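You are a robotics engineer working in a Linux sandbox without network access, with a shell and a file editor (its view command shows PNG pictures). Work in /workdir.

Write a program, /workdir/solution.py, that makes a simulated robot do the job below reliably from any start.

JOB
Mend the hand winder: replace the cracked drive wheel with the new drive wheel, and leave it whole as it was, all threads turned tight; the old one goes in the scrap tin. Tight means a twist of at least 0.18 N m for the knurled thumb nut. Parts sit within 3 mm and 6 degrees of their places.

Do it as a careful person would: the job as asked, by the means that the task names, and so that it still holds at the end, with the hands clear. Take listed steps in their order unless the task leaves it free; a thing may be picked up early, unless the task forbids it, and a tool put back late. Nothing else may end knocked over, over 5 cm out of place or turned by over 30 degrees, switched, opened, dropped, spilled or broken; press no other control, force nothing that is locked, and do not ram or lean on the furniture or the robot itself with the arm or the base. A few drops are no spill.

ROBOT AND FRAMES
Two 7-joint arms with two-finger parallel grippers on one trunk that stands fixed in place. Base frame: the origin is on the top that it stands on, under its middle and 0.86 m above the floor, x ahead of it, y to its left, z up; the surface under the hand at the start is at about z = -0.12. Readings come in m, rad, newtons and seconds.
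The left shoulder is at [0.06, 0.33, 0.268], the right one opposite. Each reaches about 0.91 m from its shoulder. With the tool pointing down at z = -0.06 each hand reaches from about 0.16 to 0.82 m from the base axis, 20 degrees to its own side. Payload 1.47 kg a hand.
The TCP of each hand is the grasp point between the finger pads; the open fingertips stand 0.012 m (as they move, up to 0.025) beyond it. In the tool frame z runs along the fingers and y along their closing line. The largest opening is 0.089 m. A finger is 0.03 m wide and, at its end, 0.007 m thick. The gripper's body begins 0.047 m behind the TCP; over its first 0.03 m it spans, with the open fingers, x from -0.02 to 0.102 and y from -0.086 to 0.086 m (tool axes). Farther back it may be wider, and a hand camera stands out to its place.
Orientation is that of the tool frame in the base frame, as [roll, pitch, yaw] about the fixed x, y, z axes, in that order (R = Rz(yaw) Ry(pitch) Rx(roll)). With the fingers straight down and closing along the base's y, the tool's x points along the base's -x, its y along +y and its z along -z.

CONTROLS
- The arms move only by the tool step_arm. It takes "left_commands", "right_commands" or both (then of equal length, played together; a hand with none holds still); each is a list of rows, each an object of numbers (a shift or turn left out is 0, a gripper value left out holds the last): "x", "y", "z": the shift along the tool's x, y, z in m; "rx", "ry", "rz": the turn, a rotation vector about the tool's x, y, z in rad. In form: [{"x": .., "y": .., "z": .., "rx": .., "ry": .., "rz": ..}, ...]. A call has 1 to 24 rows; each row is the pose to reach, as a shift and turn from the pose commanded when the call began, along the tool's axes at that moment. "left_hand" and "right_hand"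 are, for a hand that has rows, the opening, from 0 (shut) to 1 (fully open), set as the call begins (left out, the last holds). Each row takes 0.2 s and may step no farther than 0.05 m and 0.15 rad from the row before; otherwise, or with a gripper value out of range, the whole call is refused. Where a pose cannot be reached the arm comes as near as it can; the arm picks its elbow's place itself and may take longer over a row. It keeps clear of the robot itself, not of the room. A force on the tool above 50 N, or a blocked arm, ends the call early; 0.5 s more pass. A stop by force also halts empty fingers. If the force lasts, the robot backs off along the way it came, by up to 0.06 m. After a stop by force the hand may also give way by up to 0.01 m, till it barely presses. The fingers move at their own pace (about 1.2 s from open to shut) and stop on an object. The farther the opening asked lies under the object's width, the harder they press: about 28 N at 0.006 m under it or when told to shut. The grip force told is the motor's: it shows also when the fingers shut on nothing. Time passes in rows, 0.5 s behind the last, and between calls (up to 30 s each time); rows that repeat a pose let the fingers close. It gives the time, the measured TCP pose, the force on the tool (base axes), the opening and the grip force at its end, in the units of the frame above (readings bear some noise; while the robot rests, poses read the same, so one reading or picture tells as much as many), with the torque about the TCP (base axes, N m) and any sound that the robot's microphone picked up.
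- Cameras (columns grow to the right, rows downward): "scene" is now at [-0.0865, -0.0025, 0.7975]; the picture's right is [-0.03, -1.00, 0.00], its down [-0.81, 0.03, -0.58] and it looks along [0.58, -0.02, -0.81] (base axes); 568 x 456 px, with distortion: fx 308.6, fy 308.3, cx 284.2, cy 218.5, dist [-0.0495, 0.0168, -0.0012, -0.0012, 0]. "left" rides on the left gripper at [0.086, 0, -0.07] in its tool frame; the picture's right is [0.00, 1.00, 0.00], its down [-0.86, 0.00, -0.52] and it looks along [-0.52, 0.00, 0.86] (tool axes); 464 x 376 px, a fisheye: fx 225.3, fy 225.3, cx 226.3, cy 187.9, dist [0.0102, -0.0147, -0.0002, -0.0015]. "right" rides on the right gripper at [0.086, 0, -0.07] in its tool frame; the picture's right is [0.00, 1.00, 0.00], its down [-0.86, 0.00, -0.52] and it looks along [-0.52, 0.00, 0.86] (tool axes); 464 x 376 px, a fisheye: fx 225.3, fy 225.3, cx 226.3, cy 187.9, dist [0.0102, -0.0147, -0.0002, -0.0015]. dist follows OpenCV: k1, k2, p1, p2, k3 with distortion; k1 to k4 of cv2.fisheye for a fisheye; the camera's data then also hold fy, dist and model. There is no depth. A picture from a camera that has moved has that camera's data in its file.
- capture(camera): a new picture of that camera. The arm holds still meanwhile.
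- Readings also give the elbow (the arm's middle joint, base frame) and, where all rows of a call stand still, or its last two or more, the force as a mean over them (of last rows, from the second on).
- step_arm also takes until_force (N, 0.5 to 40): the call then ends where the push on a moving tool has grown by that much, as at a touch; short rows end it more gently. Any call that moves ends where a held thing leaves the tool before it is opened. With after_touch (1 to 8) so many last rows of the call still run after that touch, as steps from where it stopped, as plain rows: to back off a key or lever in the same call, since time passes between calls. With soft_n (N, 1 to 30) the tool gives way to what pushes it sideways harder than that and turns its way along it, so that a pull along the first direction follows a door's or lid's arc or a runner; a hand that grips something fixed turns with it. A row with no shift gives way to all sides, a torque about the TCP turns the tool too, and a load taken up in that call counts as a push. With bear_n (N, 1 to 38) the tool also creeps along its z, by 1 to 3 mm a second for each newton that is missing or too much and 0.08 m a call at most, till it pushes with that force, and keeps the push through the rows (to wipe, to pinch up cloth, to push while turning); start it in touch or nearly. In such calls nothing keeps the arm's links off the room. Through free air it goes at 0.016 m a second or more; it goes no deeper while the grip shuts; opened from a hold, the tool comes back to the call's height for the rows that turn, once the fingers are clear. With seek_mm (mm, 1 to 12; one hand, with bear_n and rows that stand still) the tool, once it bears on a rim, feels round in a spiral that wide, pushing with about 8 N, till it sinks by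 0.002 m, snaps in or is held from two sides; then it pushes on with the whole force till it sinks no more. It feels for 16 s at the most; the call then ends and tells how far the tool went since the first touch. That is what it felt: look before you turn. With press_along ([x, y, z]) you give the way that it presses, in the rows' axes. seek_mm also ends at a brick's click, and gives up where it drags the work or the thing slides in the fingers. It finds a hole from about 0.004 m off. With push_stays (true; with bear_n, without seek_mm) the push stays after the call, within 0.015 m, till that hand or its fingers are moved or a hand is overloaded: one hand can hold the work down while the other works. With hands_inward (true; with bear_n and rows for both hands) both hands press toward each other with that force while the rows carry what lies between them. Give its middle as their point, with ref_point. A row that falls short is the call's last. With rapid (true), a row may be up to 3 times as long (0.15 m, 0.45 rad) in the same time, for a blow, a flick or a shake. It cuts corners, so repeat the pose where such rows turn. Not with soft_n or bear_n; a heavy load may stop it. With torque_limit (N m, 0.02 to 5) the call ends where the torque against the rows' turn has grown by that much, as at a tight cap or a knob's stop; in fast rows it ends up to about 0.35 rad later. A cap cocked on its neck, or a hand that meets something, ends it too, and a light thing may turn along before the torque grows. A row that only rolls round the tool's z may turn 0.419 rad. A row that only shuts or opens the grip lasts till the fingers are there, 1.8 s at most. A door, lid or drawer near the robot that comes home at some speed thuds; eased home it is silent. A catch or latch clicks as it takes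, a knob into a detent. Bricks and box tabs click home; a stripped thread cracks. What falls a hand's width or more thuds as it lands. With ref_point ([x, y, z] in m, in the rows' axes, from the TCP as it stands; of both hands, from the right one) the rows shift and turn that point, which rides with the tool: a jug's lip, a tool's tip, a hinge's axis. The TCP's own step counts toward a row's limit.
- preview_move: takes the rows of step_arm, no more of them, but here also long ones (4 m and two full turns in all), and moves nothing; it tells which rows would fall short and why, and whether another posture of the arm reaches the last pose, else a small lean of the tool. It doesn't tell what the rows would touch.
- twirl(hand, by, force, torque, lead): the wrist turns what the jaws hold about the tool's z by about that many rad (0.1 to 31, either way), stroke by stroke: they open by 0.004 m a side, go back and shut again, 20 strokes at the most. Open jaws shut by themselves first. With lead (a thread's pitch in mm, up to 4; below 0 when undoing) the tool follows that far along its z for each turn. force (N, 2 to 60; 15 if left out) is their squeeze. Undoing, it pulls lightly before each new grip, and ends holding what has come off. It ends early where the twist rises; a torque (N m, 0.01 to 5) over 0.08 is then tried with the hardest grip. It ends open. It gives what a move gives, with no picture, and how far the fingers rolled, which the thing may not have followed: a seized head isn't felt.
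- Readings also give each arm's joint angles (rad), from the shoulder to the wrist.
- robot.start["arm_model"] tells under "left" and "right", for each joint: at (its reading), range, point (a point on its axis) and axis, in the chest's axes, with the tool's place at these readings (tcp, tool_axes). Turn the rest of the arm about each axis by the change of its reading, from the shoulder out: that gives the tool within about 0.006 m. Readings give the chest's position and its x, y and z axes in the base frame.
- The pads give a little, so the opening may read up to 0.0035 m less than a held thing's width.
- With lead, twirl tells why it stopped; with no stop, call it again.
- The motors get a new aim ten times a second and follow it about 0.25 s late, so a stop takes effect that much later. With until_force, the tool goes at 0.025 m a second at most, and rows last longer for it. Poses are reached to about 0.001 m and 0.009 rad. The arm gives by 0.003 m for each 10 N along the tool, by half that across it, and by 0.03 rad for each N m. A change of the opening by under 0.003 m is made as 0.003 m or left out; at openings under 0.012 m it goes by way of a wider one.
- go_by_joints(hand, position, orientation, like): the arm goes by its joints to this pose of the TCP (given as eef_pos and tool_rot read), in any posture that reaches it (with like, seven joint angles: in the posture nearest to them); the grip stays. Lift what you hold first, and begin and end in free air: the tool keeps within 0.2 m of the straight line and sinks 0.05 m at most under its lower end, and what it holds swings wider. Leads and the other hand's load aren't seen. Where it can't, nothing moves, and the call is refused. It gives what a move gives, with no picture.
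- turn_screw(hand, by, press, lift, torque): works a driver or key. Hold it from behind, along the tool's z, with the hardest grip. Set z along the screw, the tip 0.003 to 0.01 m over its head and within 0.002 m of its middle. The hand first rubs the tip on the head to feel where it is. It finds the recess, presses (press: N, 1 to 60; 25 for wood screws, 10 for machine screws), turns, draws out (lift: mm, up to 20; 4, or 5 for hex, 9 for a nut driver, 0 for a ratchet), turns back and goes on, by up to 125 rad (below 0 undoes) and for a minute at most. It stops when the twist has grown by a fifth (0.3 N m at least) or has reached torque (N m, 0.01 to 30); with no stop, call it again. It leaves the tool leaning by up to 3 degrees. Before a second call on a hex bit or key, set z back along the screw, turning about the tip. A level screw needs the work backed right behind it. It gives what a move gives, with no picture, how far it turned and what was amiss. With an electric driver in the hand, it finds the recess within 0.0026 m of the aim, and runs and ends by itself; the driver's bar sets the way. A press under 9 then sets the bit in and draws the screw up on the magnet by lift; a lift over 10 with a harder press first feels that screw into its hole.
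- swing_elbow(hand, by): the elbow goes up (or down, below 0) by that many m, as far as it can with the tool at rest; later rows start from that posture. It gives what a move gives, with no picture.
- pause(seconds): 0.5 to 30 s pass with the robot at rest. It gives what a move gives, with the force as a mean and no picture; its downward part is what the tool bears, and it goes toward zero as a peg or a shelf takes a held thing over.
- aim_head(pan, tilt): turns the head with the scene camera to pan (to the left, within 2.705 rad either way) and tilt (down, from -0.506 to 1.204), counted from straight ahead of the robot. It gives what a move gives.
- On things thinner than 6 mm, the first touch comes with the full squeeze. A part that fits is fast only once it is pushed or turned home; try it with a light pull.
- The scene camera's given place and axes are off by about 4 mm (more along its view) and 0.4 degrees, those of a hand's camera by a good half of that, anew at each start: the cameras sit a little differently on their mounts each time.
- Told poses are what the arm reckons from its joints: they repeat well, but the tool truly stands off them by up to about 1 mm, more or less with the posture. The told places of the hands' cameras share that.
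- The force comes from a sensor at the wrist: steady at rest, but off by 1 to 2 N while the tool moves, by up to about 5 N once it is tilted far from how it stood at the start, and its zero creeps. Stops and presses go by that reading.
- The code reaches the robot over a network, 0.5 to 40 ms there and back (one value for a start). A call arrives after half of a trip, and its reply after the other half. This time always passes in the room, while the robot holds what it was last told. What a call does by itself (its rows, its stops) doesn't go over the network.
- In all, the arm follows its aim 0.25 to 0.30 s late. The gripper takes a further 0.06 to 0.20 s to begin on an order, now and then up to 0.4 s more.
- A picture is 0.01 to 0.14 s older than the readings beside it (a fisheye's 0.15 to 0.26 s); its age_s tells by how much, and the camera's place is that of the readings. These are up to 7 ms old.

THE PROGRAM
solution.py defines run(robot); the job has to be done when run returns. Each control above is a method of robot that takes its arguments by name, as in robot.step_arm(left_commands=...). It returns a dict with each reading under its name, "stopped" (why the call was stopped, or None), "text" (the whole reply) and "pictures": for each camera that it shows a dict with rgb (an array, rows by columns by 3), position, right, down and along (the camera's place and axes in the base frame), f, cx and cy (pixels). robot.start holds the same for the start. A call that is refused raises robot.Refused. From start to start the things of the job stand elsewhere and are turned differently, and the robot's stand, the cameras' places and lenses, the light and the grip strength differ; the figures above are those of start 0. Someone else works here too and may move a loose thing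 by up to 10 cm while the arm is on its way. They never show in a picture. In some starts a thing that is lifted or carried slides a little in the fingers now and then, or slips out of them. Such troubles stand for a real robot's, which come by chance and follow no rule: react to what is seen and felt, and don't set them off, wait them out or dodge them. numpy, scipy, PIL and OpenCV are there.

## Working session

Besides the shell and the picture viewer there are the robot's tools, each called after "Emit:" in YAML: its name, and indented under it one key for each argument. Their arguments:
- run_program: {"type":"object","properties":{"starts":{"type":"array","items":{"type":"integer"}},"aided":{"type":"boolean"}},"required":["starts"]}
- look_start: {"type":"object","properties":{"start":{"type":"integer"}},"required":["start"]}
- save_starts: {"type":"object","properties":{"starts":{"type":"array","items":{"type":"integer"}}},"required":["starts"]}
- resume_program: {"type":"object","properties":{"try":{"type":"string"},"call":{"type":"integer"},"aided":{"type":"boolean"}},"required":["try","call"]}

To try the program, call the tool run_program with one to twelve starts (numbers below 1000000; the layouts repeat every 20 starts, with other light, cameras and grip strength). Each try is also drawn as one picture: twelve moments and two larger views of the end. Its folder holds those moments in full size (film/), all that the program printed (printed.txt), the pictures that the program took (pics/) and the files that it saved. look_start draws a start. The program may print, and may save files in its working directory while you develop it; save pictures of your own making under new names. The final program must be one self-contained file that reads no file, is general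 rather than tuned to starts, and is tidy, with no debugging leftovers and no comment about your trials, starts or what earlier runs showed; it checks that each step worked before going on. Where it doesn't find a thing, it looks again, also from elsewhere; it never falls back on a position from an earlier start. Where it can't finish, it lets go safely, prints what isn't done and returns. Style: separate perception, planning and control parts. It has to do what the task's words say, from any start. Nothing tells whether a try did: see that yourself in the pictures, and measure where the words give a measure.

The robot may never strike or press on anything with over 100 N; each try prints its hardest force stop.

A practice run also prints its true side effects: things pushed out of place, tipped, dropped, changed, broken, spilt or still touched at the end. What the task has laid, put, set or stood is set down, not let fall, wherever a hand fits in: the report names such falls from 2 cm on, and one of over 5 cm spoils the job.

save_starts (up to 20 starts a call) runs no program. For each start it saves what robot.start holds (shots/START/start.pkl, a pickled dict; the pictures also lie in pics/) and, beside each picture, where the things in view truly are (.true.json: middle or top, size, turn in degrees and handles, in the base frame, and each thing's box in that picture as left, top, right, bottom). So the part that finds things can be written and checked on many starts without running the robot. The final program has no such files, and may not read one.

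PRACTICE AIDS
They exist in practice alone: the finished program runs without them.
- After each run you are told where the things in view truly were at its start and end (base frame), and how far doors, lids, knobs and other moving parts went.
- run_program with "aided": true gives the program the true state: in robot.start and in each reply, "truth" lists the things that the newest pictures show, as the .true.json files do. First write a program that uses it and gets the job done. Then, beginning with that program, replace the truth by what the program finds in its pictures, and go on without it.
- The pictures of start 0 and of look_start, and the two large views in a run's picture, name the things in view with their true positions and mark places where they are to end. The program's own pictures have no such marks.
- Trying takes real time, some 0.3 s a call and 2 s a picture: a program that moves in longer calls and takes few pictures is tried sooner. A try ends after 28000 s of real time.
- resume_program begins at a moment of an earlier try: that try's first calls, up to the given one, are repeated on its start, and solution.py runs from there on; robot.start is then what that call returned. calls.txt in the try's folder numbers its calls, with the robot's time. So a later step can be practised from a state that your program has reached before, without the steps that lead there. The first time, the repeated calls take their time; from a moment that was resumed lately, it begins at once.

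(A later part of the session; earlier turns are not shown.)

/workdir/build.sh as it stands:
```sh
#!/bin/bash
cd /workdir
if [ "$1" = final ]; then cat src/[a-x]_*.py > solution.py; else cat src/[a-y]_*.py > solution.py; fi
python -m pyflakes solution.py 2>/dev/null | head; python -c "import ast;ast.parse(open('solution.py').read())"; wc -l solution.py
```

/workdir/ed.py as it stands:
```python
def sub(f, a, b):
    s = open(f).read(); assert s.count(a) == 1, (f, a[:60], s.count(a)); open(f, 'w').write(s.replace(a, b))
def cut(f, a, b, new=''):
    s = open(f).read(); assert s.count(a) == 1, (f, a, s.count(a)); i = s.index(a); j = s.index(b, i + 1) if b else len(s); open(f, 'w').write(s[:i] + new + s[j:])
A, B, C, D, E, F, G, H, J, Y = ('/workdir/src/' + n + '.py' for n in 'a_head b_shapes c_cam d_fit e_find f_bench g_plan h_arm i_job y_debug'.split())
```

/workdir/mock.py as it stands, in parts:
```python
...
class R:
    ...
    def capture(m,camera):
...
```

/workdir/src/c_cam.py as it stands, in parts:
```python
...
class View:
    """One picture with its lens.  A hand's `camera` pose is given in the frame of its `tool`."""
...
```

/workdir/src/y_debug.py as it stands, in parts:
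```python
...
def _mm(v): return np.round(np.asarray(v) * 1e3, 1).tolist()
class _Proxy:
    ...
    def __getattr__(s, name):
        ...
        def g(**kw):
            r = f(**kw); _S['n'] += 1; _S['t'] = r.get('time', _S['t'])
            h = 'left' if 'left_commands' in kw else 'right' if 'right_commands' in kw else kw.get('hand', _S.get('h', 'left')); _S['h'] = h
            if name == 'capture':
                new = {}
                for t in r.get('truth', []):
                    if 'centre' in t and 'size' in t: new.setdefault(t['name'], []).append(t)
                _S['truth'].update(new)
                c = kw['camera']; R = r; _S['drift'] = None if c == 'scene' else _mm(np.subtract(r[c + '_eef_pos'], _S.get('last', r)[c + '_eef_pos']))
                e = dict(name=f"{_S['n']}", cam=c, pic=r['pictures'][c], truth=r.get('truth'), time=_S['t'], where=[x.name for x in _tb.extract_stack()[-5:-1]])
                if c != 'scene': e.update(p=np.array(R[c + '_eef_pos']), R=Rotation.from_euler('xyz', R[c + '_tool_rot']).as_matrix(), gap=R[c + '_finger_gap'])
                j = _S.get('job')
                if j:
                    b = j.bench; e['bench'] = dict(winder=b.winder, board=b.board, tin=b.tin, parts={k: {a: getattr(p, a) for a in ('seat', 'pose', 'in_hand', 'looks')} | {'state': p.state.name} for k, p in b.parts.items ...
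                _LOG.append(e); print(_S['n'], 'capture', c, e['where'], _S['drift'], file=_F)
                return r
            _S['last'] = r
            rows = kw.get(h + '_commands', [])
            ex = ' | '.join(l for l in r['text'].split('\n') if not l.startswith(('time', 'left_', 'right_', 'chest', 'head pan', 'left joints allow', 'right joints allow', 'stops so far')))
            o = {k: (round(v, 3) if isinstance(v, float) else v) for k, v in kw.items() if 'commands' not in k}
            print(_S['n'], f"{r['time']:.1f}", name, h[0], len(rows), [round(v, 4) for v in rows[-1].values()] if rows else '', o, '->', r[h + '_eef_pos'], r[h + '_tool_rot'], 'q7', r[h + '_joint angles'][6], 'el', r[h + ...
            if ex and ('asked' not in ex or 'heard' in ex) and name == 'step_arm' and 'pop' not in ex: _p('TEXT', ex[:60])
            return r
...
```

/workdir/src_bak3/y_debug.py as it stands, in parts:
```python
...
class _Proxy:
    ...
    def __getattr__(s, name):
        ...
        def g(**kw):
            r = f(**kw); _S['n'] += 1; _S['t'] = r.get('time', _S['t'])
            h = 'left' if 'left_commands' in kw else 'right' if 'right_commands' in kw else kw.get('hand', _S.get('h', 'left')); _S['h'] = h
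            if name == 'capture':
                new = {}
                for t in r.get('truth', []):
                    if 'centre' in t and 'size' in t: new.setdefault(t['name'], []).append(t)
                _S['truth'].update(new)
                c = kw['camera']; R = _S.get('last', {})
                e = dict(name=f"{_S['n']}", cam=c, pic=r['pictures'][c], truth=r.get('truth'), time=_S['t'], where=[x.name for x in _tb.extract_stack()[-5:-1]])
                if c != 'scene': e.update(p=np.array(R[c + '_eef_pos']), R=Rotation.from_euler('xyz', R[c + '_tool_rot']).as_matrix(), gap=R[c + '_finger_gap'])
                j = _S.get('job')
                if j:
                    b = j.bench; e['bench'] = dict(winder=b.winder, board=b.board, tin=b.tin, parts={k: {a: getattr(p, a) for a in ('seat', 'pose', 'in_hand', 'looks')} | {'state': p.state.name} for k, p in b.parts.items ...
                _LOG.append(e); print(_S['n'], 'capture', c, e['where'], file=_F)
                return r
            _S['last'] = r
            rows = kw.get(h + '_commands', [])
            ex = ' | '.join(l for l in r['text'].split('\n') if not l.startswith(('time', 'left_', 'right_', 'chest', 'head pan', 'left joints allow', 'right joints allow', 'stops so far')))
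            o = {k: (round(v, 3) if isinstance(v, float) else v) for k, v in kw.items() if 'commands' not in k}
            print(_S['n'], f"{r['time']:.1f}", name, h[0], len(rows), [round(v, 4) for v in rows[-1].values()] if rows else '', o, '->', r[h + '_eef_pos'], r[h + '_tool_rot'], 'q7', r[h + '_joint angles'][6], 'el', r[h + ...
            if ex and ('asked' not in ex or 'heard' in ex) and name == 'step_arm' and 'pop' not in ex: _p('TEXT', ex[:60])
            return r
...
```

Emit:
run_program:
  starts: [50,51,52,53,54,55,56,57,58,59]

```text
start 50: the program crashed; ended at 29 s after 13 calls; force stops 0; side effects: none; picture: runs/031_start50/film.png
truly, at the start (base frame, m): large flywheel middle [0.332, 0.129, 0.05], turned -90.0 degrees; drive wheel middle [0.239, 0.047, 0.034], turned 31.0 degrees; bridge plate middle [0.332, 0.1, 0.052], turned -90.0 degrees; winding core middle [0.332, 0.071, 0.089], turned -90.0 degrees; knurled thumb nut middle [0.332, 0.19, 0.064], turned -90.0 degrees; knurled thumb nut middle [0.332, 0.01, 0.064], turned -90.0 degrees; hand crank middle [0.332, 0.129, 0.077], turned -90.0 degrees; scrap tin top [0.407, -0.15, 0.012], turned -90.0 degrees; scrap tin middle [0.407, -0.15, 0.022], turned -90.0 degrees; blue napkin middle [0.414, 0.525, 0.02], its own corners [[0.337, 0.591, 0.004], [0.329, 0.444, 0.006], [0.492, 0.441, 0.004], [0.496, 0.609, 0.022]], 41% lying open; napkin tray middle [0.327, 0.525, 0.02], turned -90.0 degrees; winder base middle [0.332, 0.1, 0.037], turned -90.0 degrees; hand winder leaflet middle [0.592, 0.1, 0.133], turned -90.0 degrees; mending board middle [0.322, 0.1, 0.004], turned -90.0 degrees; red napkin middle [0.237, 0.522, 0.022], its own corners [[0.157, 0.609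, 0.004], [0.177, 0.441, 0.021], [0.323, 0.445, 0.006], [0.317, 0.602, 0.004]], 40% lying open
truly, at the end (base frame, m): large flywheel middle [0.332, 0.129, 0.05], turned -90.0 degrees; drive wheel middle [0.239, 0.047, 0.034], turned 31.0 degrees; bridge plate middle [0.332, 0.1, 0.052], turned -90.0 degrees; winding core middle [0.332, 0.071, 0.089], turned -90.0 degrees; knurled thumb nut middle [0.332, 0.19, 0.064], turned -90.0 degrees; knurled thumb nut middle [0.332, 0.01, 0.064], turned -90.0 degrees; hand crank middle [0.332, 0.129, 0.077], turned -90.0 degrees; scrap tin top [0.407, -0.15, 0.012], turned -90.0 degrees; winder base middle [0.332, 0.1, 0.037], turned -90.0 degrees; mending board middle [0.322, 0.1, 0.004], turned -90.0 degrees; hand winder leaflet middle [0.592, 0.1, 0.133], turned -90.0 degrees; scrap tin middle [0.407, -0.15, 0.022], turned -90.0 degrees
[13] end
Traceback (most recent call last):
  File "solution.py", line 1987, in run
    try: _run(_Proxy(robot))
         ~~~~^^^^^^^^^^^^^^^
  File "solution.py", line 1887, in run
    action(part)
    ~~~~~~^^^^^^
  File "solution.py", line 1519, in survey
    self.touch_winder()
    ~~~~~~~~~~~~~~~~~^^
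  File "solution.py", line 1535, in touch_winder
    if not bench.range_winder(arm.look()):
                              ~~~~~~~~^^
  File "solution.py", line 1408, in look
    self.readings.update(self.robot.capture(camera=self.side))
                         ~~~~~~~~~~~~~~~~~~^^^^^^^^^^^^^^^^^^
  File "solution.py", line 1918, in g
    c = kw['camera']; R = r; _S['drift'] = None if c == 'scene' else _mm(np.subtract(r[c + '_eef_pos'], _S.get('last', r)[c + '_eef_pos']))
                                                                                     ~^^^^^^^^^^^^^^^^
KeyError: 'left_eef_pos'

start 51: the program crashed; ended at 29 s after 13 calls; force stops 0; side effects: none; picture: runs/031_start51/film.png
truly, at the start (base frame, m): large flywheel middle [0.568, -0.129, -0.07], turned 90.0 degrees; drive wheel middle [0.669, 0.028, -0.086], turned 54.0 degrees; bridge plate middle [0.568, -0.1, -0.068], turned 90.0 degrees; winding core middle [0.568, -0.072, -0.031], turned 90.0 degrees; knurled thumb nut middle [0.568, -0.19, -0.056], turned 90.0 degrees; knurled thumb nut middle [0.568, -0.01, -0.056], turned 90.0 degrees; hand crank middle [0.568, -0.129, -0.043], turned 90.0 degrees; scrap tin top [0.493, 0.15, -0.108], turned 90.0 degrees; scrap tin middle [0.493, 0.15, -0.098], turned 90.0 degrees; winder base middle [0.568, -0.1, -0.083], turned 90.0 degrees; hand winder leaflet middle [0.304, -0.095, 0.013], turned 90.0 degrees; mending board middle [0.578, -0.1, -0.116], turned 90.0 degrees; blue napkin middle [0.486, -0.525, -0.1], its own corners [[0.562, -0.591, -0.116], [0.571, -0.444, -0.114], [0.407, -0.441, -0.116], [0.404, -0.609, -0.098]], 41% lying open; napkin tray middle [0.573, -0.525, -0.1], turned 90.0 degrees; red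 napkin middle [0.663, -0.522, -0.098], its own corners [[0.742, -0.609, -0.116], [0.723, -0.441, -0.099], [0.577, -0.445, -0.114], [0.582, -0.602, -0.116]], 40% lying open
truly, at the end (base frame, m): large flywheel middle [0.568, -0.129, -0.07], turned 90.0 degrees; drive wheel middle [0.669, 0.028, -0.086], turned 54.0 degrees; bridge plate middle [0.568, -0.1, -0.068], turned 90.0 degrees; winding core middle [0.568, -0.072, -0.031], turned 90.0 degrees; knurled thumb nut middle [0.568, -0.19, -0.056], turned 90.0 degrees; knurled thumb nut middle [0.568, -0.01, -0.056], turned 90.0 degrees; hand crank middle [0.568, -0.129, -0.043], turned 90.0 degrees; scrap tin top [0.493, 0.15, -0.108], turned 90.0 degrees; winder base middle [0.568, -0.1, -0.083], turned 90.0 degrees; mending board middle [0.578, -0.1, -0.116], turned 90.0 degrees; hand winder leaflet middle [0.304, -0.095, 0.013], turned 90.0 degrees; scrap tin middle [0.493, 0.15, -0.098], turned 90.0 degrees
[13] end
Traceback (most recent call last):
  File "solution.py", line 1987, in run
    try: _run(_Proxy(robot))
         ~~~~^^^^^^^^^^^^^^^
  File "solution.py", line 1887, in run
    action(part)
    ~~~~~~^^^^^^
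  File "solution.py", line 1519, in survey
    self.touch_winder()
    ~~~~~~~~~~~~~~~~~^^
  File "solution.py", line 1535, in touch_winder
    if not bench.range_winder(arm.look()):
                              ~~~~~~~~^^
  File "solution.py", line 1408, in look
    self.readings.update(self.robot.capture(camera=self.side))
                         ~~~~~~~~~~~~~~~~~~^^^^^^^^^^^^^^^^^^
  File "solution.py", line 1918, in g
    c = kw['camera']; R = r; _S['drift'] = None if c == 'scene' else _mm(np.subtract(r[c + '_eef_pos'], _S.get('last', r)[c + '_eef_pos']))
                                                                                     ~^^^^^^^^^^^^^^^^
KeyError: 'right_eef_pos'

start 52: the program crashed; ended at 29 s after 14 calls; force stops 0; side effects: none; picture: runs/031_start52/film.png
truly, at the start (base frame, m): large flywheel middle [0.568, -0.129, -0.07], turned 90.0 degrees; drive wheel middle [0.597, 0.083, -0.086], turned 168.0 degrees; bridge plate middle [0.568, -0.1, -0.068], turned 90.0 degrees; winding core middle [0.568, -0.072, -0.031], turned 90.0 degrees; knurled thumb nut middle [0.568, -0.19, -0.056], turned 90.0 degrees; knurled thumb nut middle [0.568, -0.01, -0.056], turned 90.0 degrees; hand crank middle [0.568, -0.129, -0.043], turned 90.0 degrees; scrap tin top [0.493, 0.15, -0.108], turned 90.0 degrees; scrap tin middle [0.493, 0.15, -0.098], turned 90.0 degrees; blue napkin middle [0.486, -0.525, -0.1], its own corners [[0.562, -0.591, -0.116], [0.571, -0.444, -0.114], [0.407, -0.441, -0.116], [0.404, -0.609, -0.098]], 41% lying open; napkin tray middle [0.573, -0.525, -0.1], turned 90.0 degrees; hand winder leaflet middle [0.308, -0.1, 0.013], turned 90.0 degrees; winder base middle [0.568, -0.1, -0.083],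 turned 90.0 degrees; red napkin middle [0.663, -0.522, -0.098], its own corners [[0.742, -0.609, -0.116], [0.723, -0.441, -0.099], [0.577, -0.445, -0.114], [0.582, -0.602, -0.116]], 40% lying open; mending board middle [0.578, -0.1, -0.116], turned 90.0 degrees
truly, at the end (base frame, m): large flywheel middle [0.568, -0.129, -0.07], turned 90.0 degrees; drive wheel middle [0.597, 0.083, -0.086], turned 168.0 degrees; bridge plate middle [0.568, -0.1, -0.068], turned 90.0 degrees; winding core middle [0.568, -0.072, -0.031], turned 90.0 degrees; knurled thumb nut middle [0.568, -0.19, -0.056], turned 90.0 degrees; knurled thumb nut middle [0.568, -0.01, -0.056], turned 90.0 degrees; hand crank middle [0.568, -0.129, -0.043], turned 90.0 degrees; scrap tin top [0.493, 0.15, -0.108], turned 90.0 degrees; winder base middle [0.568, -0.1, -0.083], turned 90.0 degrees; mending board middle [0.578, -0.1, -0.116], turned 90.0 degrees; hand winder leaflet middle [0.308, -0.1, 0.013], turned 90.0 degrees; scrap tin middle [0.493, 0.15, -0.098], turned 90.0 degrees
[14] end
Traceback (most recent call last):
  File "solution.py", line 1987, in run
    try: _run(_Proxy(robot))
         ~~~~^^^^^^^^^^^^^^^
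  File "solution.py", line 1887, in run
    action(part)
    ~~~~~~^^^^^^
  File "solution.py", line 1519, in survey
    self.touch_winder()
    ~~~~~~~~~~~~~~~~~^^
  File "solution.py", line 1535, in touch_winder
    if not bench.range_winder(arm.look()):
                              ~~~~~~~~^^
  File "solution.py", line 1408, in look
    self.readings.update(self.robot.capture(camera=self.side))
                         ~~~~~~~~~~~~~~~~~~^^^^^^^^^^^^^^^^^^
  File "solution.py", line 1918, in g
    c = kw['camera']; R = r; _S['drift'] = None if c == 'scene' else _mm(np.subtract(r[c + '_eef_pos'], _S.get('last', r)[c + '_eef_pos']))
                                                                                     ~^^^^^^^^^^^^^^^^
KeyError: 'right_eef_pos'

start 53: the program crashed; ended at 33 s after 13 calls; force stops 0; side effects: none; picture: runs/031_start53/film.png
truly, at the start (base frame, m): large flywheel middle [0.332, 0.129, 0.05], turned -90.0 degrees; drive wheel middle [0.15, -0.128, 0.031], turned -160.0 degrees; bridge plate middle [0.332, 0.1, 0.052], turned -90.0 degrees; winding core middle [0.332, 0.071, 0.089], turned -90.0 degrees; knurled thumb nut middle [0.332, 0.19, 0.064], turned -90.0 degrees; knurled thumb nut middle [0.332, 0.01, 0.064], turned -90.0 degrees; hand crank middle [0.332, 0.129, 0.077], turned -90.0 degrees; scrap tin top [0.407, -0.15, 0.012], turned -90.0 degrees; hand winder leaflet middle [0.592, 0.1, 0.133], turned -90.0 degrees; scrap tin middle [0.407, -0.15, 0.022], turned -90.0 degrees; winder base middle [0.332, 0.1, 0.037], turned -90.0 degrees; mending board middle [0.322, 0.1, 0.004], turned -90.0 degrees; blue napkin middle [0.414, 0.525, 0.02], its own corners [[0.337, 0.591, 0.004], [0.329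, 0.444, 0.006], [0.492, 0.441, 0.004], [0.496, 0.609, 0.022]], 41% lying open; napkin tray middle [0.327, 0.525, 0.02], turned -90.0 degrees; red napkin middle [0.237, 0.522, 0.022], its own corners [[0.157, 0.609, 0.004], [0.177, 0.441, 0.021], [0.323, 0.445, 0.006], [0.317, 0.602, 0.004]], 40% lying open
truly, at the end (base frame, m): large flywheel middle [0.332, 0.129, 0.05], turned -90.0 degrees; drive wheel middle [0.15, -0.128, 0.031], turned -160.0 degrees; bridge plate middle [0.332, 0.1, 0.052], turned -90.0 degrees; winding core middle [0.332, 0.071, 0.089], turned -90.0 degrees; knurled thumb nut middle [0.332, 0.19, 0.064], turned -90.0 degrees; knurled thumb nut middle [0.332, 0.01, 0.064], turned -90.0 degrees; hand crank middle [0.332, 0.129, 0.077], turned -90.0 degrees; scrap tin top [0.407, -0.15, 0.012], turned -90.0 degrees; winder base middle [0.332, 0.1, 0.037], turned -90.0 degrees; mending board middle [0.322, 0.1, 0.004], turned -90.0 degrees; hand winder leaflet middle [0.592, 0.1, 0.133], turned -90.0 degrees; scrap tin middle [0.407, -0.15, 0.022], turned -90.0 degrees
[13] end
Traceback (most recent call last):
  File "solution.py", line 1987, in run
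    try: _run(_Proxy(robot))
         ~~~~^^^^^^^^^^^^^^^
  File "solution.py", line 1887, in run
    action(part)
    ~~~~~~^^^^^^
  File "solution.py", line 1519, in survey
    self.touch_winder()
    ~~~~~~~~~~~~~~~~~^^
  File "solution.py", line 1535, in touch_winder
    if not bench.range_winder(arm.look()):
                              ~~~~~~~~^^
  File "solution.py", line 1408, in look
    self.readings.update(self.robot.capture(camera=self.side))
                         ~~~~~~~~~~~~~~~~~~^^^^^^^^^^^^^^^^^^
  File "solution.py", line 1918, in g
    c = kw['camera']; R = r; _S['drift'] = None if c == 'scene' else _mm(np.subtract(r[c + '_eef_pos'], _S.get('last', r)[c + '_eef_pos']))
                                                                                     ~^^^^^^^^^^^^^^^^
KeyError: 'left_eef_pos'

start 54: the program crashed; ended at 27 s after 13 calls; force stops 0; side effects: none; picture: runs/031_start54/film.png
truly, at the start (base frame, m): large flywheel middle [0.568, -0.129, -0.07], turned 90.0 degrees; drive wheel middle [0.724, 0.064, -0.086], turned -61.0 degrees; bridge plate middle [0.568, -0.1, -0.068], turned 90.0 degrees; winding core middle [0.568, -0.072, -0.031], turned 90.0 degrees; knurled thumb nut middle [0.568, -0.19, -0.056], turned 90.0 degrees; knurled thumb nut middle [0.568, -0.01, -0.056], turned 90.0 degrees; hand crank middle [0.568, -0.129, -0.043], turned 90.0 degrees; scrap tin top [0.552, 0.126, -0.108], turned 151.0 degrees; scrap tin middle [0.552, 0.126, -0.098], turned 151.0 degrees; winder base middle [0.568, -0.1, -0.083], turned 90.0 degrees; mending board middle [0.578, -0.1, -0.116], turned 90.0 degrees; hand winder leaflet middle [0.308, -0.1, 0.013], turned 90.0 degrees; red napkin middle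 [0.663, -0.522, -0.098], its own corners [[0.742, -0.609, -0.116], [0.723, -0.441, -0.099], [0.577, -0.445, -0.114], [0.582, -0.602, -0.116]], 40% lying open; napkin tray middle [0.573, -0.525, -0.1], turned 90.0 degrees; blue napkin middle [0.486, -0.525, -0.1], its own corners [[0.562, -0.591, -0.116], [0.571, -0.444, -0.114], [0.407, -0.441, -0.116], [0.404, -0.609, -0.098]], 41% lying open
truly, at the end (base frame, m): large flywheel middle [0.568, -0.129, -0.07], turned 90.0 degrees; drive wheel middle [0.724, 0.064, -0.086], turned -61.0 degrees; bridge plate middle [0.568, -0.1, -0.068], turned 90.0 degrees; winding core middle [0.568, -0.072, -0.031], turned 90.0 degrees; knurled thumb nut middle [0.568, -0.19, -0.056], turned 90.0 degrees; knurled thumb nut middle [0.568, -0.01, -0.056], turned 90.0 degrees; hand crank middle [0.568, -0.129, -0.043], turned 90.0 degrees; scrap tin top [0.552, 0.126, -0.108], turned 151.0 degrees; winder base middle [0.568, -0.1, -0.083], turned 90.0 degrees; mending board middle [0.578, -0.1, -0.116], turned 90.0 degrees; hand winder leaflet middle [0.308, -0.1, 0.013], turned 90.0 degrees; scrap tin middle [0.552, 0.126, -0.098], turned 151.0 degrees
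[13] end
Traceback (most recent call last):
  File "solution.py", line 1987, in run
    try: _run(_Proxy(robot))
         ~~~~^^^^^^^^^^^^^^^
  File "solution.py", line 1887, in run
    action(part)
    ~~~~~~^^^^^^
  File "solution.py", line 1519, in survey
    self.touch_winder()
    ~~~~~~~~~~~~~~~~~^^
  File "solution.py", line 1535, in touch_winder
    if not bench.range_winder(arm.look()):
                              ~~~~~~~~^^
  File "solution.py", line 1408, in look
    self.readings.update(self.robot.capture(camera=self.side))
                         ~~~~~~~~~~~~~~~~~~^^^^^^^^^^^^^^^^^^
  File "solution.py", line 1918, in g
    c = kw['camera']; R = r; _S['drift'] = None if c == 'scene' else _mm(np.subtract(r[c + '_eef_pos'], _S.get('last', r)[c + '_eef_pos']))
                                                                                     ~^^^^^^^^^^^^^^^^
KeyError: 'right_eef_pos'

start 55: the program crashed; ended at 30 s after 14 calls; force stops 0; side effects: none; picture: runs/031_start55/film.png
truly, at the start (base frame, m): large flywheel middle [0.568, -0.129, -0.07], turned 90.0 degrees; drive wheel middle [0.672, -0.012, -0.086], turned -108.0 degrees; bridge plate middle [0.568, -0.1, -0.068], turned 90.0 degrees; winding core middle [0.568, -0.072, -0.031], turned 90.0 degrees; knurled thumb nut middle [0.568, -0.19, -0.056], turned 90.0 degrees; knurled thumb nut middle [0.568, -0.01, -0.056], turned 90.0 degrees; hand crank middle [0.568, -0.129, -0.043], turned 90.0 degrees; scrap tin top [0.493, 0.15, -0.108], turned 90.0 degrees; scrap tin middle [0.493, 0.15, -0.098], turned 90.0 degrees; winder base middle [0.568, -0.1, -0.083], turned 90.0 degrees; mending board middle [0.578, -0.1, -0.116], turned 90.0 degrees; hand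 winder leaflet middle [0.305, -0.09, 0.013], turned 90.0 degrees; blue napkin middle [0.486, -0.525, -0.1], its own corners [[0.562, -0.591, -0.116], [0.571, -0.444, -0.114], [0.407, -0.441, -0.116], [0.404, -0.609, -0.098]], 41% lying open; red napkin middle [0.663, -0.522, -0.098], its own corners [[0.742, -0.609, -0.116], [0.723, -0.441, -0.099], [0.577, -0.445, -0.114], [0.582, -0.602, -0.116]], 40% lying open; napkin tray middle [0.573, -0.525, -0.1], turned 90.0 degrees
truly, at the end (base frame, m): large flywheel middle [0.568, -0.129, -0.07], turned 90.0 degrees; drive wheel middle [0.672, -0.012, -0.086], turned -108.0 degrees; bridge plate middle [0.568, -0.1, -0.068], turned 90.0 degrees; winding core middle [0.568, -0.072, -0.031], turned 90.0 degrees; knurled thumb nut middle [0.568, -0.19, -0.056], turned 90.0 degrees; knurled thumb nut middle [0.568, -0.01, -0.056], turned 90.0 degrees; hand crank middle [0.568, -0.129, -0.043], turned 90.0 degrees; scrap tin top [0.493, 0.15, -0.108], turned 90.0 degrees; winder base middle [0.568, -0.1, -0.083], turned 90.0 degrees; mending board middle [0.578, -0.1, -0.116], turned 90.0 degrees; hand winder leaflet middle [0.305, -0.09, 0.013], turned 90.0 degrees; scrap tin middle [0.493, 0.15, -0.098], turned 90.0 degrees
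[14] end
Traceback (most recent call last):
  File "solution.py", line 1987, in run
    try: _run(_Proxy(robot))
         ~~~~^^^^^^^^^^^^^^^
  File "solution.py", line 1887, in run
    action(part)
    ~~~~~~^^^^^^
  File "solution.py", line 1519, in survey
    self.touch_winder()
    ~~~~~~~~~~~~~~~~~^^
  File "solution.py", line 1535, in touch_winder
    if not bench.range_winder(arm.look()):
                              ~~~~~~~~^^
  File "solution.py", line 1408, in look
    self.readings.update(self.robot.capture(camera=self.side))
                         ~~~~~~~~~~~~~~~~~~^^^^^^^^^^^^^^^^^^
  File "solution.py", line 1918, in g
    c = kw['camera']; R = r; _S['drift'] = None if c == 'scene' else _mm(np.subtract(r[c + '_eef_pos'], _S.get('last', r)[c + '_eef_pos']))
                                                                                     ~^^^^^^^^^^^^^^^^
KeyError: 'right_eef_pos'

start 56: the program crashed; ended at 27 s after 13 calls; force stops 0; side effects: none; picture: runs/031_start56/film.png
truly, at the start (base frame, m): large flywheel middle [0.568, -0.129, -0.07], turned 90.0 degrees; drive wheel middle [0.601, 0.133, -0.086], turned 72.0 degrees; bridge plate middle [0.568, -0.1, -0.068], turned 90.0 degrees; winding core middle [0.568, -0.072, -0.031], turned 90.0 degrees; knurled thumb nut middle [0.568, -0.19, -0.056], turned 90.0 degrees; knurled thumb nut middle [0.568, -0.01, -0.056], turned 90.0 degrees; hand crank middle [0.568, -0.129, -0.043], turned 90.0 degrees; scrap tin top [0.493, 0.15, -0.108], turned 90.0 degrees; winder base middle [0.568, -0.1, -0.083], turned 90.0 degrees; red napkin middle [0.663, -0.522, -0.098], its own corners [[0.742, -0.609, -0.116], [0.723, -0.441, -0.099], [0.577, -0.445, -0.114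], [0.582, -0.602, -0.116]], 40% lying open; napkin tray middle [0.573, -0.525, -0.1], turned 90.0 degrees; mending board middle [0.578, -0.1, -0.116], turned 90.0 degrees; blue napkin middle [0.486, -0.525, -0.1], its own corners [[0.562, -0.591, -0.116], [0.571, -0.444, -0.114], [0.407, -0.441, -0.116], [0.404, -0.609, -0.098]], 41% lying open; scrap tin middle [0.493, 0.15, -0.098], turned 90.0 degrees; hand winder leaflet middle [0.302, -0.047, 0.013], turned 91.0 degrees
truly, at the end (base frame, m): large flywheel middle [0.568, -0.129, -0.07], turned 90.0 degrees; drive wheel middle [0.601, 0.133, -0.086], turned 72.0 degrees; bridge plate middle [0.568, -0.1, -0.068], turned 90.0 degrees; winding core middle [0.568, -0.072, -0.031], turned 90.0 degrees; knurled thumb nut middle [0.568, -0.19, -0.056], turned 90.0 degrees; knurled thumb nut middle [0.568, -0.01, -0.056], turned 90.0 degrees; hand crank middle [0.568, -0.129, -0.043], turned 90.0 degrees; scrap tin top [0.493, 0.15, -0.108], turned 90.0 degrees; winder base middle [0.568, -0.1, -0.083], turned 90.0 degrees; mending board middle [0.578, -0.1, -0.116], turned 90.0 degrees; hand winder leaflet middle [0.302, -0.047, 0.013], turned 91.0 degrees; scrap tin middle [0.493, 0.15, -0.098], turned 90.0 degrees
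[13] end
Traceback (most recent call last):
  File "solution.py", line 1987, in run
    try: _run(_Proxy(robot))
         ~~~~^^^^^^^^^^^^^^^
  File "solution.py", line 1887, in run
    action(part)
    ~~~~~~^^^^^^
  File "solution.py", line 1519, in survey
    self.touch_winder()
    ~~~~~~~~~~~~~~~~~^^
  File "solution.py", line 1535, in touch_winder
    if not bench.range_winder(arm.look()):
                              ~~~~~~~~^^
  File "solution.py", line 1408, in look
    self.readings.update(self.robot.capture(camera=self.side))
                         ~~~~~~~~~~~~~~~~~~^^^^^^^^^^^^^^^^^^
  File "solution.py", line 1918, in g
    c = kw['camera']; R = r; _S['drift'] = None if c == 'scene' else _mm(np.subtract(r[c + '_eef_pos'], _S.get('last', r)[c + '_eef_pos']))
                                                                                     ~^^^^^^^^^^^^^^^^
KeyError: 'right_eef_pos'

start 57: the program crashed; ended at 28 s after 12 calls; force stops 0; side effects: none; picture: runs/031_start57/film.png
truly, at the start (base frame, m): large flywheel middle [0.332, 0.129, 0.05], turned -90.0 degrees; drive wheel middle [0.188, -0.128, 0.034], turned 99.0 degrees; bridge plate middle [0.332, 0.1, 0.052], turned -90.0 degrees; winding core middle [0.332, 0.072, 0.089], turned -90.0 degrees; knurled thumb nut middle [0.332, 0.19, 0.064], turned -90.0 degrees; knurled thumb nut middle [0.332, 0.01, 0.064], turned -90.0 degrees; hand crank middle [0.332, 0.129, 0.077], turned -90.0 degrees; scrap tin top [0.407, -0.15, 0.012], turned -90.0 degrees; hand winder leaflet middle [0.592, 0.1, 0.133], turned -90.0 degrees; scrap tin middle [0.407, -0.15, 0.022], turned -90.0 degrees; winder base middle [0.332, 0.1, 0.037], turned -90.0 degrees; mending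 board middle [0.322, 0.1, 0.004], turned -90.0 degrees; blue napkin middle [0.414, 0.525, 0.02], its own corners [[0.337, 0.591, 0.004], [0.329, 0.444, 0.006], [0.492, 0.441, 0.004], [0.495, 0.609, 0.022]], 41% lying open; napkin tray middle [0.327, 0.525, 0.02], turned -90.0 degrees; red napkin middle [0.237, 0.522, 0.022], its own corners [[0.157, 0.609, 0.004], [0.177, 0.441, 0.021], [0.323, 0.445, 0.006], [0.317, 0.602, 0.004]], 40% lying open
truly, at the end (base frame, m): large flywheel middle [0.332, 0.129, 0.05], turned -90.0 degrees; drive wheel middle [0.188, -0.128, 0.034], turned 99.0 degrees; bridge plate middle [0.332, 0.1, 0.052], turned -90.0 degrees; winding core middle [0.332, 0.072, 0.089], turned -90.0 degrees; knurled thumb nut middle [0.332, 0.19, 0.064], turned -90.0 degrees; knurled thumb nut middle [0.332, 0.01, 0.064], turned -90.0 degrees; hand crank middle [0.332, 0.129, 0.077], turned -90.0 degrees; scrap tin top [0.407, -0.15, 0.012], turned -90.0 degrees; winder base middle [0.332, 0.1, 0.037], turned -90.0 degrees; mending board middle [0.322, 0.1, 0.004], turned -90.0 degrees; hand winder leaflet middle [0.592, 0.1, 0.133], turned -90.0 degrees; scrap tin middle [0.407, -0.15, 0.022], turned -90.0 degrees
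[12] end
Traceback (most recent call last):
  File "solution.py", line 1987, in run
    try: _run(_Proxy(robot))
         ~~~~^^^^^^^^^^^^^^^
  File "solution.py", line 1887, in run
    action(part)
    ~~~~~~^^^^^^
  File "solution.py", line 1519, in survey
    self.touch_winder()
    ~~~~~~~~~~~~~~~~~^^
  File "solution.py", line 1535, in touch_winder
    if not bench.range_winder(arm.look()):
                              ~~~~~~~~^^
  File "solution.py", line 1408, in look
    self.readings.update(self.robot.capture(camera=self.side))
                         ~~~~~~~~~~~~~~~~~~^^^^^^^^^^^^^^^^^^
  File "solution.py", line 1918, in g
    c = kw['camera']; R = r; _S['drift'] = None if c == 'scene' else _mm(np.subtract(r[c + '_eef_pos'], _S.get('last', r)[c + '_eef_pos']))
                                                                                     ~^^^^^^^^^^^^^^^^
KeyError: 'left_eef_pos'

start 58: the program crashed; ended at 33 s after 12 calls; force stops 0; side effects: none; picture: runs/031_start58/film.png
truly, at the start (base frame, m): large flywheel middle [0.332, 0.129, 0.05], turned -90.0 degrees; drive wheel middle [0.237, 0.006, 0.034], turned -153.0 degrees; bridge plate middle [0.332, 0.1, 0.052], turned -90.0 degrees; winding core middle [0.332, 0.071, 0.089], turned -90.0 degrees; knurled thumb nut middle [0.332, 0.19, 0.064], turned -90.0 degrees; knurled thumb nut middle [0.332, 0.01, 0.064], turned -90.0 degrees; hand crank middle [0.332, 0.129, 0.077], turned -90.0 degrees; scrap tin top [0.407, -0.15, 0.012], turned -90.0 degrees; scrap tin middle [0.407, -0.15, 0.022], turned -90.0 degrees; winder base middle [0.332, 0.1, 0.037], turned -90.0 degrees; hand winder leaflet middle [0.597, 0.134, 0.133], turned -89.0 degrees; mending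 board middle [0.322, 0.1, 0.004], turned -90.0 degrees; blue napkin middle [0.414, 0.525, 0.02], its own corners [[0.337, 0.591, 0.004], [0.329, 0.444, 0.006], [0.492, 0.441, 0.004], [0.496, 0.609, 0.022]], 41% lying open; napkin tray middle [0.327, 0.525, 0.02], turned -90.0 degrees; red napkin middle [0.237, 0.522, 0.022], its own corners [[0.157, 0.609, 0.004], [0.177, 0.441, 0.021], [0.323, 0.445, 0.006], [0.317, 0.602, 0.004]], 40% lying open
truly, at the end (base frame, m): large flywheel middle [0.332, 0.129, 0.05], turned -90.0 degrees; drive wheel middle [0.237, 0.006, 0.034], turned -153.0 degrees; bridge plate middle [0.332, 0.1, 0.052], turned -90.0 degrees; winding core middle [0.332, 0.071, 0.089], turned -90.0 degrees; knurled thumb nut middle [0.332, 0.19, 0.064], turned -90.0 degrees; knurled thumb nut middle [0.332, 0.01, 0.064], turned -90.0 degrees; hand crank middle [0.332, 0.129, 0.077], turned -90.0 degrees; scrap tin top [0.407, -0.15, 0.012], turned -90.0 degrees; winder base middle [0.332, 0.1, 0.037], turned -90.0 degrees; mending board middle [0.322, 0.1, 0.004], turned -90.0 degrees; hand winder leaflet middle [0.597, 0.134, 0.133], turned -89.0 degrees; scrap tin middle [0.407, -0.15, 0.022], turned -90.0 degrees
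[12] end
Traceback (most recent call last):
  File "solution.py", line 1987, in run
    try: _run(_Proxy(robot))
         ~~~~^^^^^^^^^^^^^^^
  File "solution.py", line 1887, in run
    action(part)
    ~~~~~~^^^^^^
  File "solution.py", line 1519, in survey
    self.touch_winder()
    ~~~~~~~~~~~~~~~~~^^
  File "solution.py", line 1535, in touch_winder
    if not bench.range_winder(arm.look()):
                              ~~~~~~~~^^
  File "solution.py", line 1408, in look
    self.readings.update(self.robot.capture(camera=self.side))
                         ~~~~~~~~~~~~~~~~~~^^^^^^^^^^^^^^^^^^
  File "solution.py", line 1918, in g
    c = kw['camera']; R = r; _S['drift'] = None if c == 'scene' else _mm(np.subtract(r[c + '_eef_pos'], _S.get('last', r)[c + '_eef_pos']))
                                                                                     ~^^^^^^^^^^^^^^^^
KeyError: 'left_eef_pos'

start 59: the program crashed; ended at 27 s after 13 calls; force stops 0; side effects: none; picture: runs/031_start59/film.png
truly, at the start (base frame, m): large flywheel middle [0.568, -0.129, -0.07], turned 90.0 degrees; drive wheel middle [0.723, 0.162, -0.086], turned 32.0 degrees; bridge plate middle [0.568, -0.1, -0.068], turned 90.0 degrees; winding core middle [0.568, -0.071, -0.031], turned 90.0 degrees; knurled thumb nut middle [0.568, -0.19, -0.056], turned 90.0 degrees; knurled thumb nut middle [0.568, -0.01, -0.056], turned 90.0 degrees; hand crank middle [0.568, -0.129, -0.043], turned 90.0 degrees; scrap tin top [0.493, 0.15, -0.108], turned 90.0 degrees; blue napkin middle [0.486, -0.525, -0.1], its own corners [[0.563, -0.591, -0.116], [0.571, -0.444, -0.114], [0.408, -0.441, -0.116], [0.404, -0.609, -0.098]], 41% lying open; napkin tray middle [0.573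, -0.525, -0.1], turned 90.0 degrees; scrap tin middle [0.493, 0.15, -0.098], turned 90.0 degrees; red napkin middle [0.663, -0.522, -0.098], its own corners [[0.743, -0.609, -0.116], [0.723, -0.441, -0.099], [0.577, -0.445, -0.114], [0.583, -0.602, -0.116]], 40% lying open; winder base middle [0.568, -0.1, -0.083], turned 90.0 degrees; mending board middle [0.578, -0.1, -0.116], turned 90.0 degrees; hand winder leaflet middle [0.3, -0.093, 0.013], turned 90.0 degrees
truly, at the end (base frame, m): large flywheel middle [0.568, -0.129, -0.07], turned 90.0 degrees; drive wheel middle [0.723, 0.162, -0.086], turned 32.0 degrees; bridge plate middle [0.568, -0.1, -0.068], turned 90.0 degrees; winding core middle [0.568, -0.071, -0.031], turned 90.0 degrees; knurled thumb nut middle [0.568, -0.19, -0.056], turned 90.0 degrees; knurled thumb nut middle [0.568, -0.01, -0.056], turned 90.0 degrees; hand crank middle [0.568, -0.129, -0.043], turned 90.0 degrees; scrap tin top [0.493, 0.15, -0.108], turned 90.0 degrees; winder base middle [0.568, -0.1, -0.083], turned 90.0 degrees; mending board middle [0.578, -0.1, -0.116], turned 90.0 degrees; hand winder leaflet middle [0.3, -0.093, 0.013], turned 90.0 degrees; scrap tin middle [0.493, 0.15, -0.098], turned 90.0 degrees
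[13] end
Traceback (most recent call last):
  File "solution.py", line 1987, in run
    try: _run(_Proxy(robot))
         ~~~~^^^^^^^^^^^^^^^
  File "solution.py", line 1887, in run
    action(part)
    ~~~~~~^^^^^^
  File "solution.py", line 1519, in survey
    self.touch_winder()
    ~~~~~~~~~~~~~~~~~^^
  File "solution.py", line 1535, in touch_winder
    if not bench.range_winder(arm.look()):
                              ~~~~~~~~^^
  File "solution.py", line 1408, in look
    self.readings.update(self.robot.capture(camera=self.side))
                         ~~~~~~~~~~~~~~~~~~^^^^^^^^^^^^^^^^^^
  File "solution.py", line 1918, in g
    c = kw['camera']; R = r; _S['drift'] = None if c == 'scene' else _mm(np.subtract(r[c + '_eef_pos'], _S.get('last', r)[c + '_eef_pos']))
                                                                                     ~^^^^^^^^^^^^^^^^
KeyError: 'right_eef_pos'
```

```bash
cd /workdir && PYTHONPATH=. python - <<'E'
from ed import *
sub(H,'''        self.readings.update(self.robot.capture(camera=self.side))
        view = View(self.readings["pictures"][self.side], self.pose, self.camera, self.gap)
''','''        view = View(self.robot.capture(camera=self.side)["pictures"][self.side], self.pose, self.camera, self.gap)
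''')
sub(Y,"""R = r; _S['drift'] = None if c == 'scene' else _mm(np.subtract(r[c + '_eef_pos'], _S.get('last', r)[c + '_eef_pos']))
""","""R = _S.get('last', {})
""")
sub(Y,"e['where'], _S['drift'], file","e['where'], file")
E
./build.sh && rm -rf src_bak4 && cp -r src src_bak4
```

```text
1989 solution.py
```

Emit:
run_program:
  starts: [70]

```text
start 70: the program ran to its end; ended at 823 s after 467 calls; force stops 0; side effects: none; picture: runs/032_start70/film.png
truly, at the start (base frame, m): large flywheel middle [0.332, 0.129, 0.05], turned -90.0 degrees; drive wheel middle [0.239, 0.047, 0.034], turned 31.0 degrees; bridge plate middle [0.332, 0.1, 0.052], turned -90.0 degrees; winding core middle [0.332, 0.071, 0.089], turned -90.0 degrees; knurled thumb nut middle [0.332, 0.19, 0.064], turned -90.0 degrees; knurled thumb nut middle [0.332, 0.01, 0.064], turned -90.0 degrees; hand crank middle [0.332, 0.129, 0.077], turned -90.0 degrees; scrap tin top [0.407, -0.15, 0.012], turned -90.0 degrees; blue napkin middle [0.414, 0.525, 0.02], its own corners [[0.337, 0.591, 0.004], [0.329, 0.444, 0.006], [0.492, 0.441, 0.004], [0.496, 0.609, 0.022]], 41% lying open; scrap tin middle [0.407, -0.15, 0.022], turned -90.0 degrees; hand winder leaflet middle [0.592, 0.1, 0.133], turned -90.0 degrees; napkin tray middle [0.327, 0.525, 0.02], turned -90.0 degrees; winder base middle [0.332, 0.1, 0.037], turned -90.0 degrees; red napkin middle [0.237, 0.522, 0.022], its own corners [[0.157, 0.609, 0.004], [0.177, 0.441, 0.021], [0.323, 0.445, 0.006], [0.317, 0.602, 0.004]], 40% lying open; mending board middle [0.322, 0.1, 0.004], turned -90.0 degrees
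truly, at the end (base frame, m): large flywheel middle [0.332, 0.129, 0.05], turned -90.0 degrees; drive wheel middle [0.332, 0.072, 0.052], turned -14.0 degrees; bridge plate middle [0.333, 0.1, 0.052], turned -90.0 degrees; winding core middle [0.332, 0.071, 0.089], turned -95.0 degrees; knurled thumb nut middle [0.332, 0.19, 0.064], turned 142.0 degrees; knurled thumb nut middle [0.332, 0.01, 0.064], turned 113.0 degrees; hand crank middle [0.332, 0.129, 0.077], turned -91.0 degrees; cracked drive wheel middle [0.409, -0.15, 0.038], turned -90.0 degrees; scrap tin top [0.407, -0.15, 0.012], turned -90.0 degrees; blue napkin middle [0.414, 0.525, 0.02], its own corners [[0.337, 0.591, 0.004], [0.329, 0.444, 0.006], [0.492, 0.441, 0.004], [0.496, 0.609, 0.022]], 41% lying open; napkin tray middle [0.327, 0.525, 0.02], turned -90.0 degrees; red napkin middle [0.237, 0.522, 0.022], its own corners [[0.157, 0.609, 0.004], [0.177, 0.441, 0.021], [0.323, 0.445, 0.006], [0.317, 0.602, 0.004]], 40% lying open
The winder is mended.
[467] end
```

```bash
cd /workdir; python ev.py 032; grep -E "see_held|fit_winder" runs/032_start70/steps.txt | sed 's/## see_held (.//; s/cpu.*//; s/), ..)//' | cut -c1-75 | paste - - - | head -20
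```

```text
032_start70 
## fit_winder (np.True_, [2.4, 1.3, -1.9, -2.2, -1.2, -0.2], '[332.0, 100.1	winding core', ([-0.1, -0.2, 0.0], [-0.0, 0.0, -0.1] 	winding core', ([0.2, -0.1, -0.3], [12.4, 0.2, -1.3] 
winding core', ([-0.5, -0.1, 0.3], [2.0, -1.1, 0.3] 	hand crank', ([-0.0, 0.2, -0.0], [-0.0, 0.0, 4.3] 	hand crank', ([-0.4, -0.0, 0.5], [1.0, 1.5, 1.6] 
hand crank', ([-0.0, -0.0, 0.0], [-1.3, 0.4, -10.9] 	thumb nut by the crank', ([-0.9, 0.1, -0.0], [0.0, -0.0, -0.0] 	thumb nut by the crank', ([0.6, 0.1, -0.7], [0.0, -2.3, -0.1] 
thumb nut by the crank', ([-0.2, 0.0, 0.2], [-0.3, 0.1, -0.2] 	thumb nut by the core', ([-0.2, 0.1, 0.0], [-0.0, 0.0, -0.0] 	thumb nut by the core', ([-0.3, 0.1, 0.3], [-0.4, -0.4, -0.2] 
thumb nut by the core', ([0.6, -0.1, -0.9], [0.0, -1.9, -0.1] 	bridge plate', ([-0.3, 0.1, -0.0], [-0.0, -0.0, -1.1] 	bridge plate', ([0.0, -0.0, -0.2], [-0.2, -4.5, 0.0] 
bridge plate', ([0.1, 0.0, -0.0], [-1.7, -3.2, 0.6] 	cracked drive wheel', ([-0.2, -0.5, -0.0], [-0.0, -0.0, 0.0] 	cracked drive wheel', ([0.7, 0.0, -1.2], [3.7, 0.9, 0.0] 
cracked drive wheel', ([-0.1, 0.1, -0.0], [4.4, -0.5, 0.1] 	new drive wheel', ([-0.3, 0.1, -0.0], [-0.0, 0.0, 0.0] 	new drive wheel', ([0.4, 0.0, -0.6], [0.5, 1.5, -0.0] 
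new drive wheel', ([-0.2, -0.0, 0.2], [-0.3, 3.9, 0.1] 	bridge plate', ([0.3, 0.1, 0.0], [0.0, 0.0, -1.2] 	bridge plate', ([0.1, -0.0, -0.3], [-0.6, -6.0, 0.2] 
bridge plate', ([-0.1, -0.1, -0.0], [-1.3, -1.0, -0.3] 	thumb nut by the crank', ([0.6, -0.1, -0.0], [0.0, -0.0, 0.1] 	thumb nut by the crank', ([-0.3, 0.0, 0.4], [0.8, 0.8, 0.7] 
thumb nut by the crank', ([0.4, 0.2, -0.8], [0.7, -1.4, 0.4] 	thumb nut by the core', ([-0.5, -0.1, -0.0], [-0.0, -0.0, 0.0] 	thumb nut by the core', ([0.4, -0.0, -0.4], [0.2, -1.2, 0.1] 
thumb nut by the core', ([0.3, 0.2, -0.2], [0.5, -0.9, 0.3] 	hand crank', ([0.2, 0.0, -0.0], [-0.0, 0.0, -3.1] 	hand crank', ([0.1, -0.0, -0.1], [-1.6, 3.6, -3.1] 
hand crank', ([-0.2, 0.0, 0.1], [0.1, 0.2, 1.3] 	winding core', ([-0.2, 0.1, -0.0], [-0.0, -0.0, 0.1] 	winding core', ([-0.4, -0.0, 0.2], [0.3, -1.2, 0.9] 
winding core', ([0.2, 0.1, -0.0], [-1.7, -0.0, 0.3] 		
```

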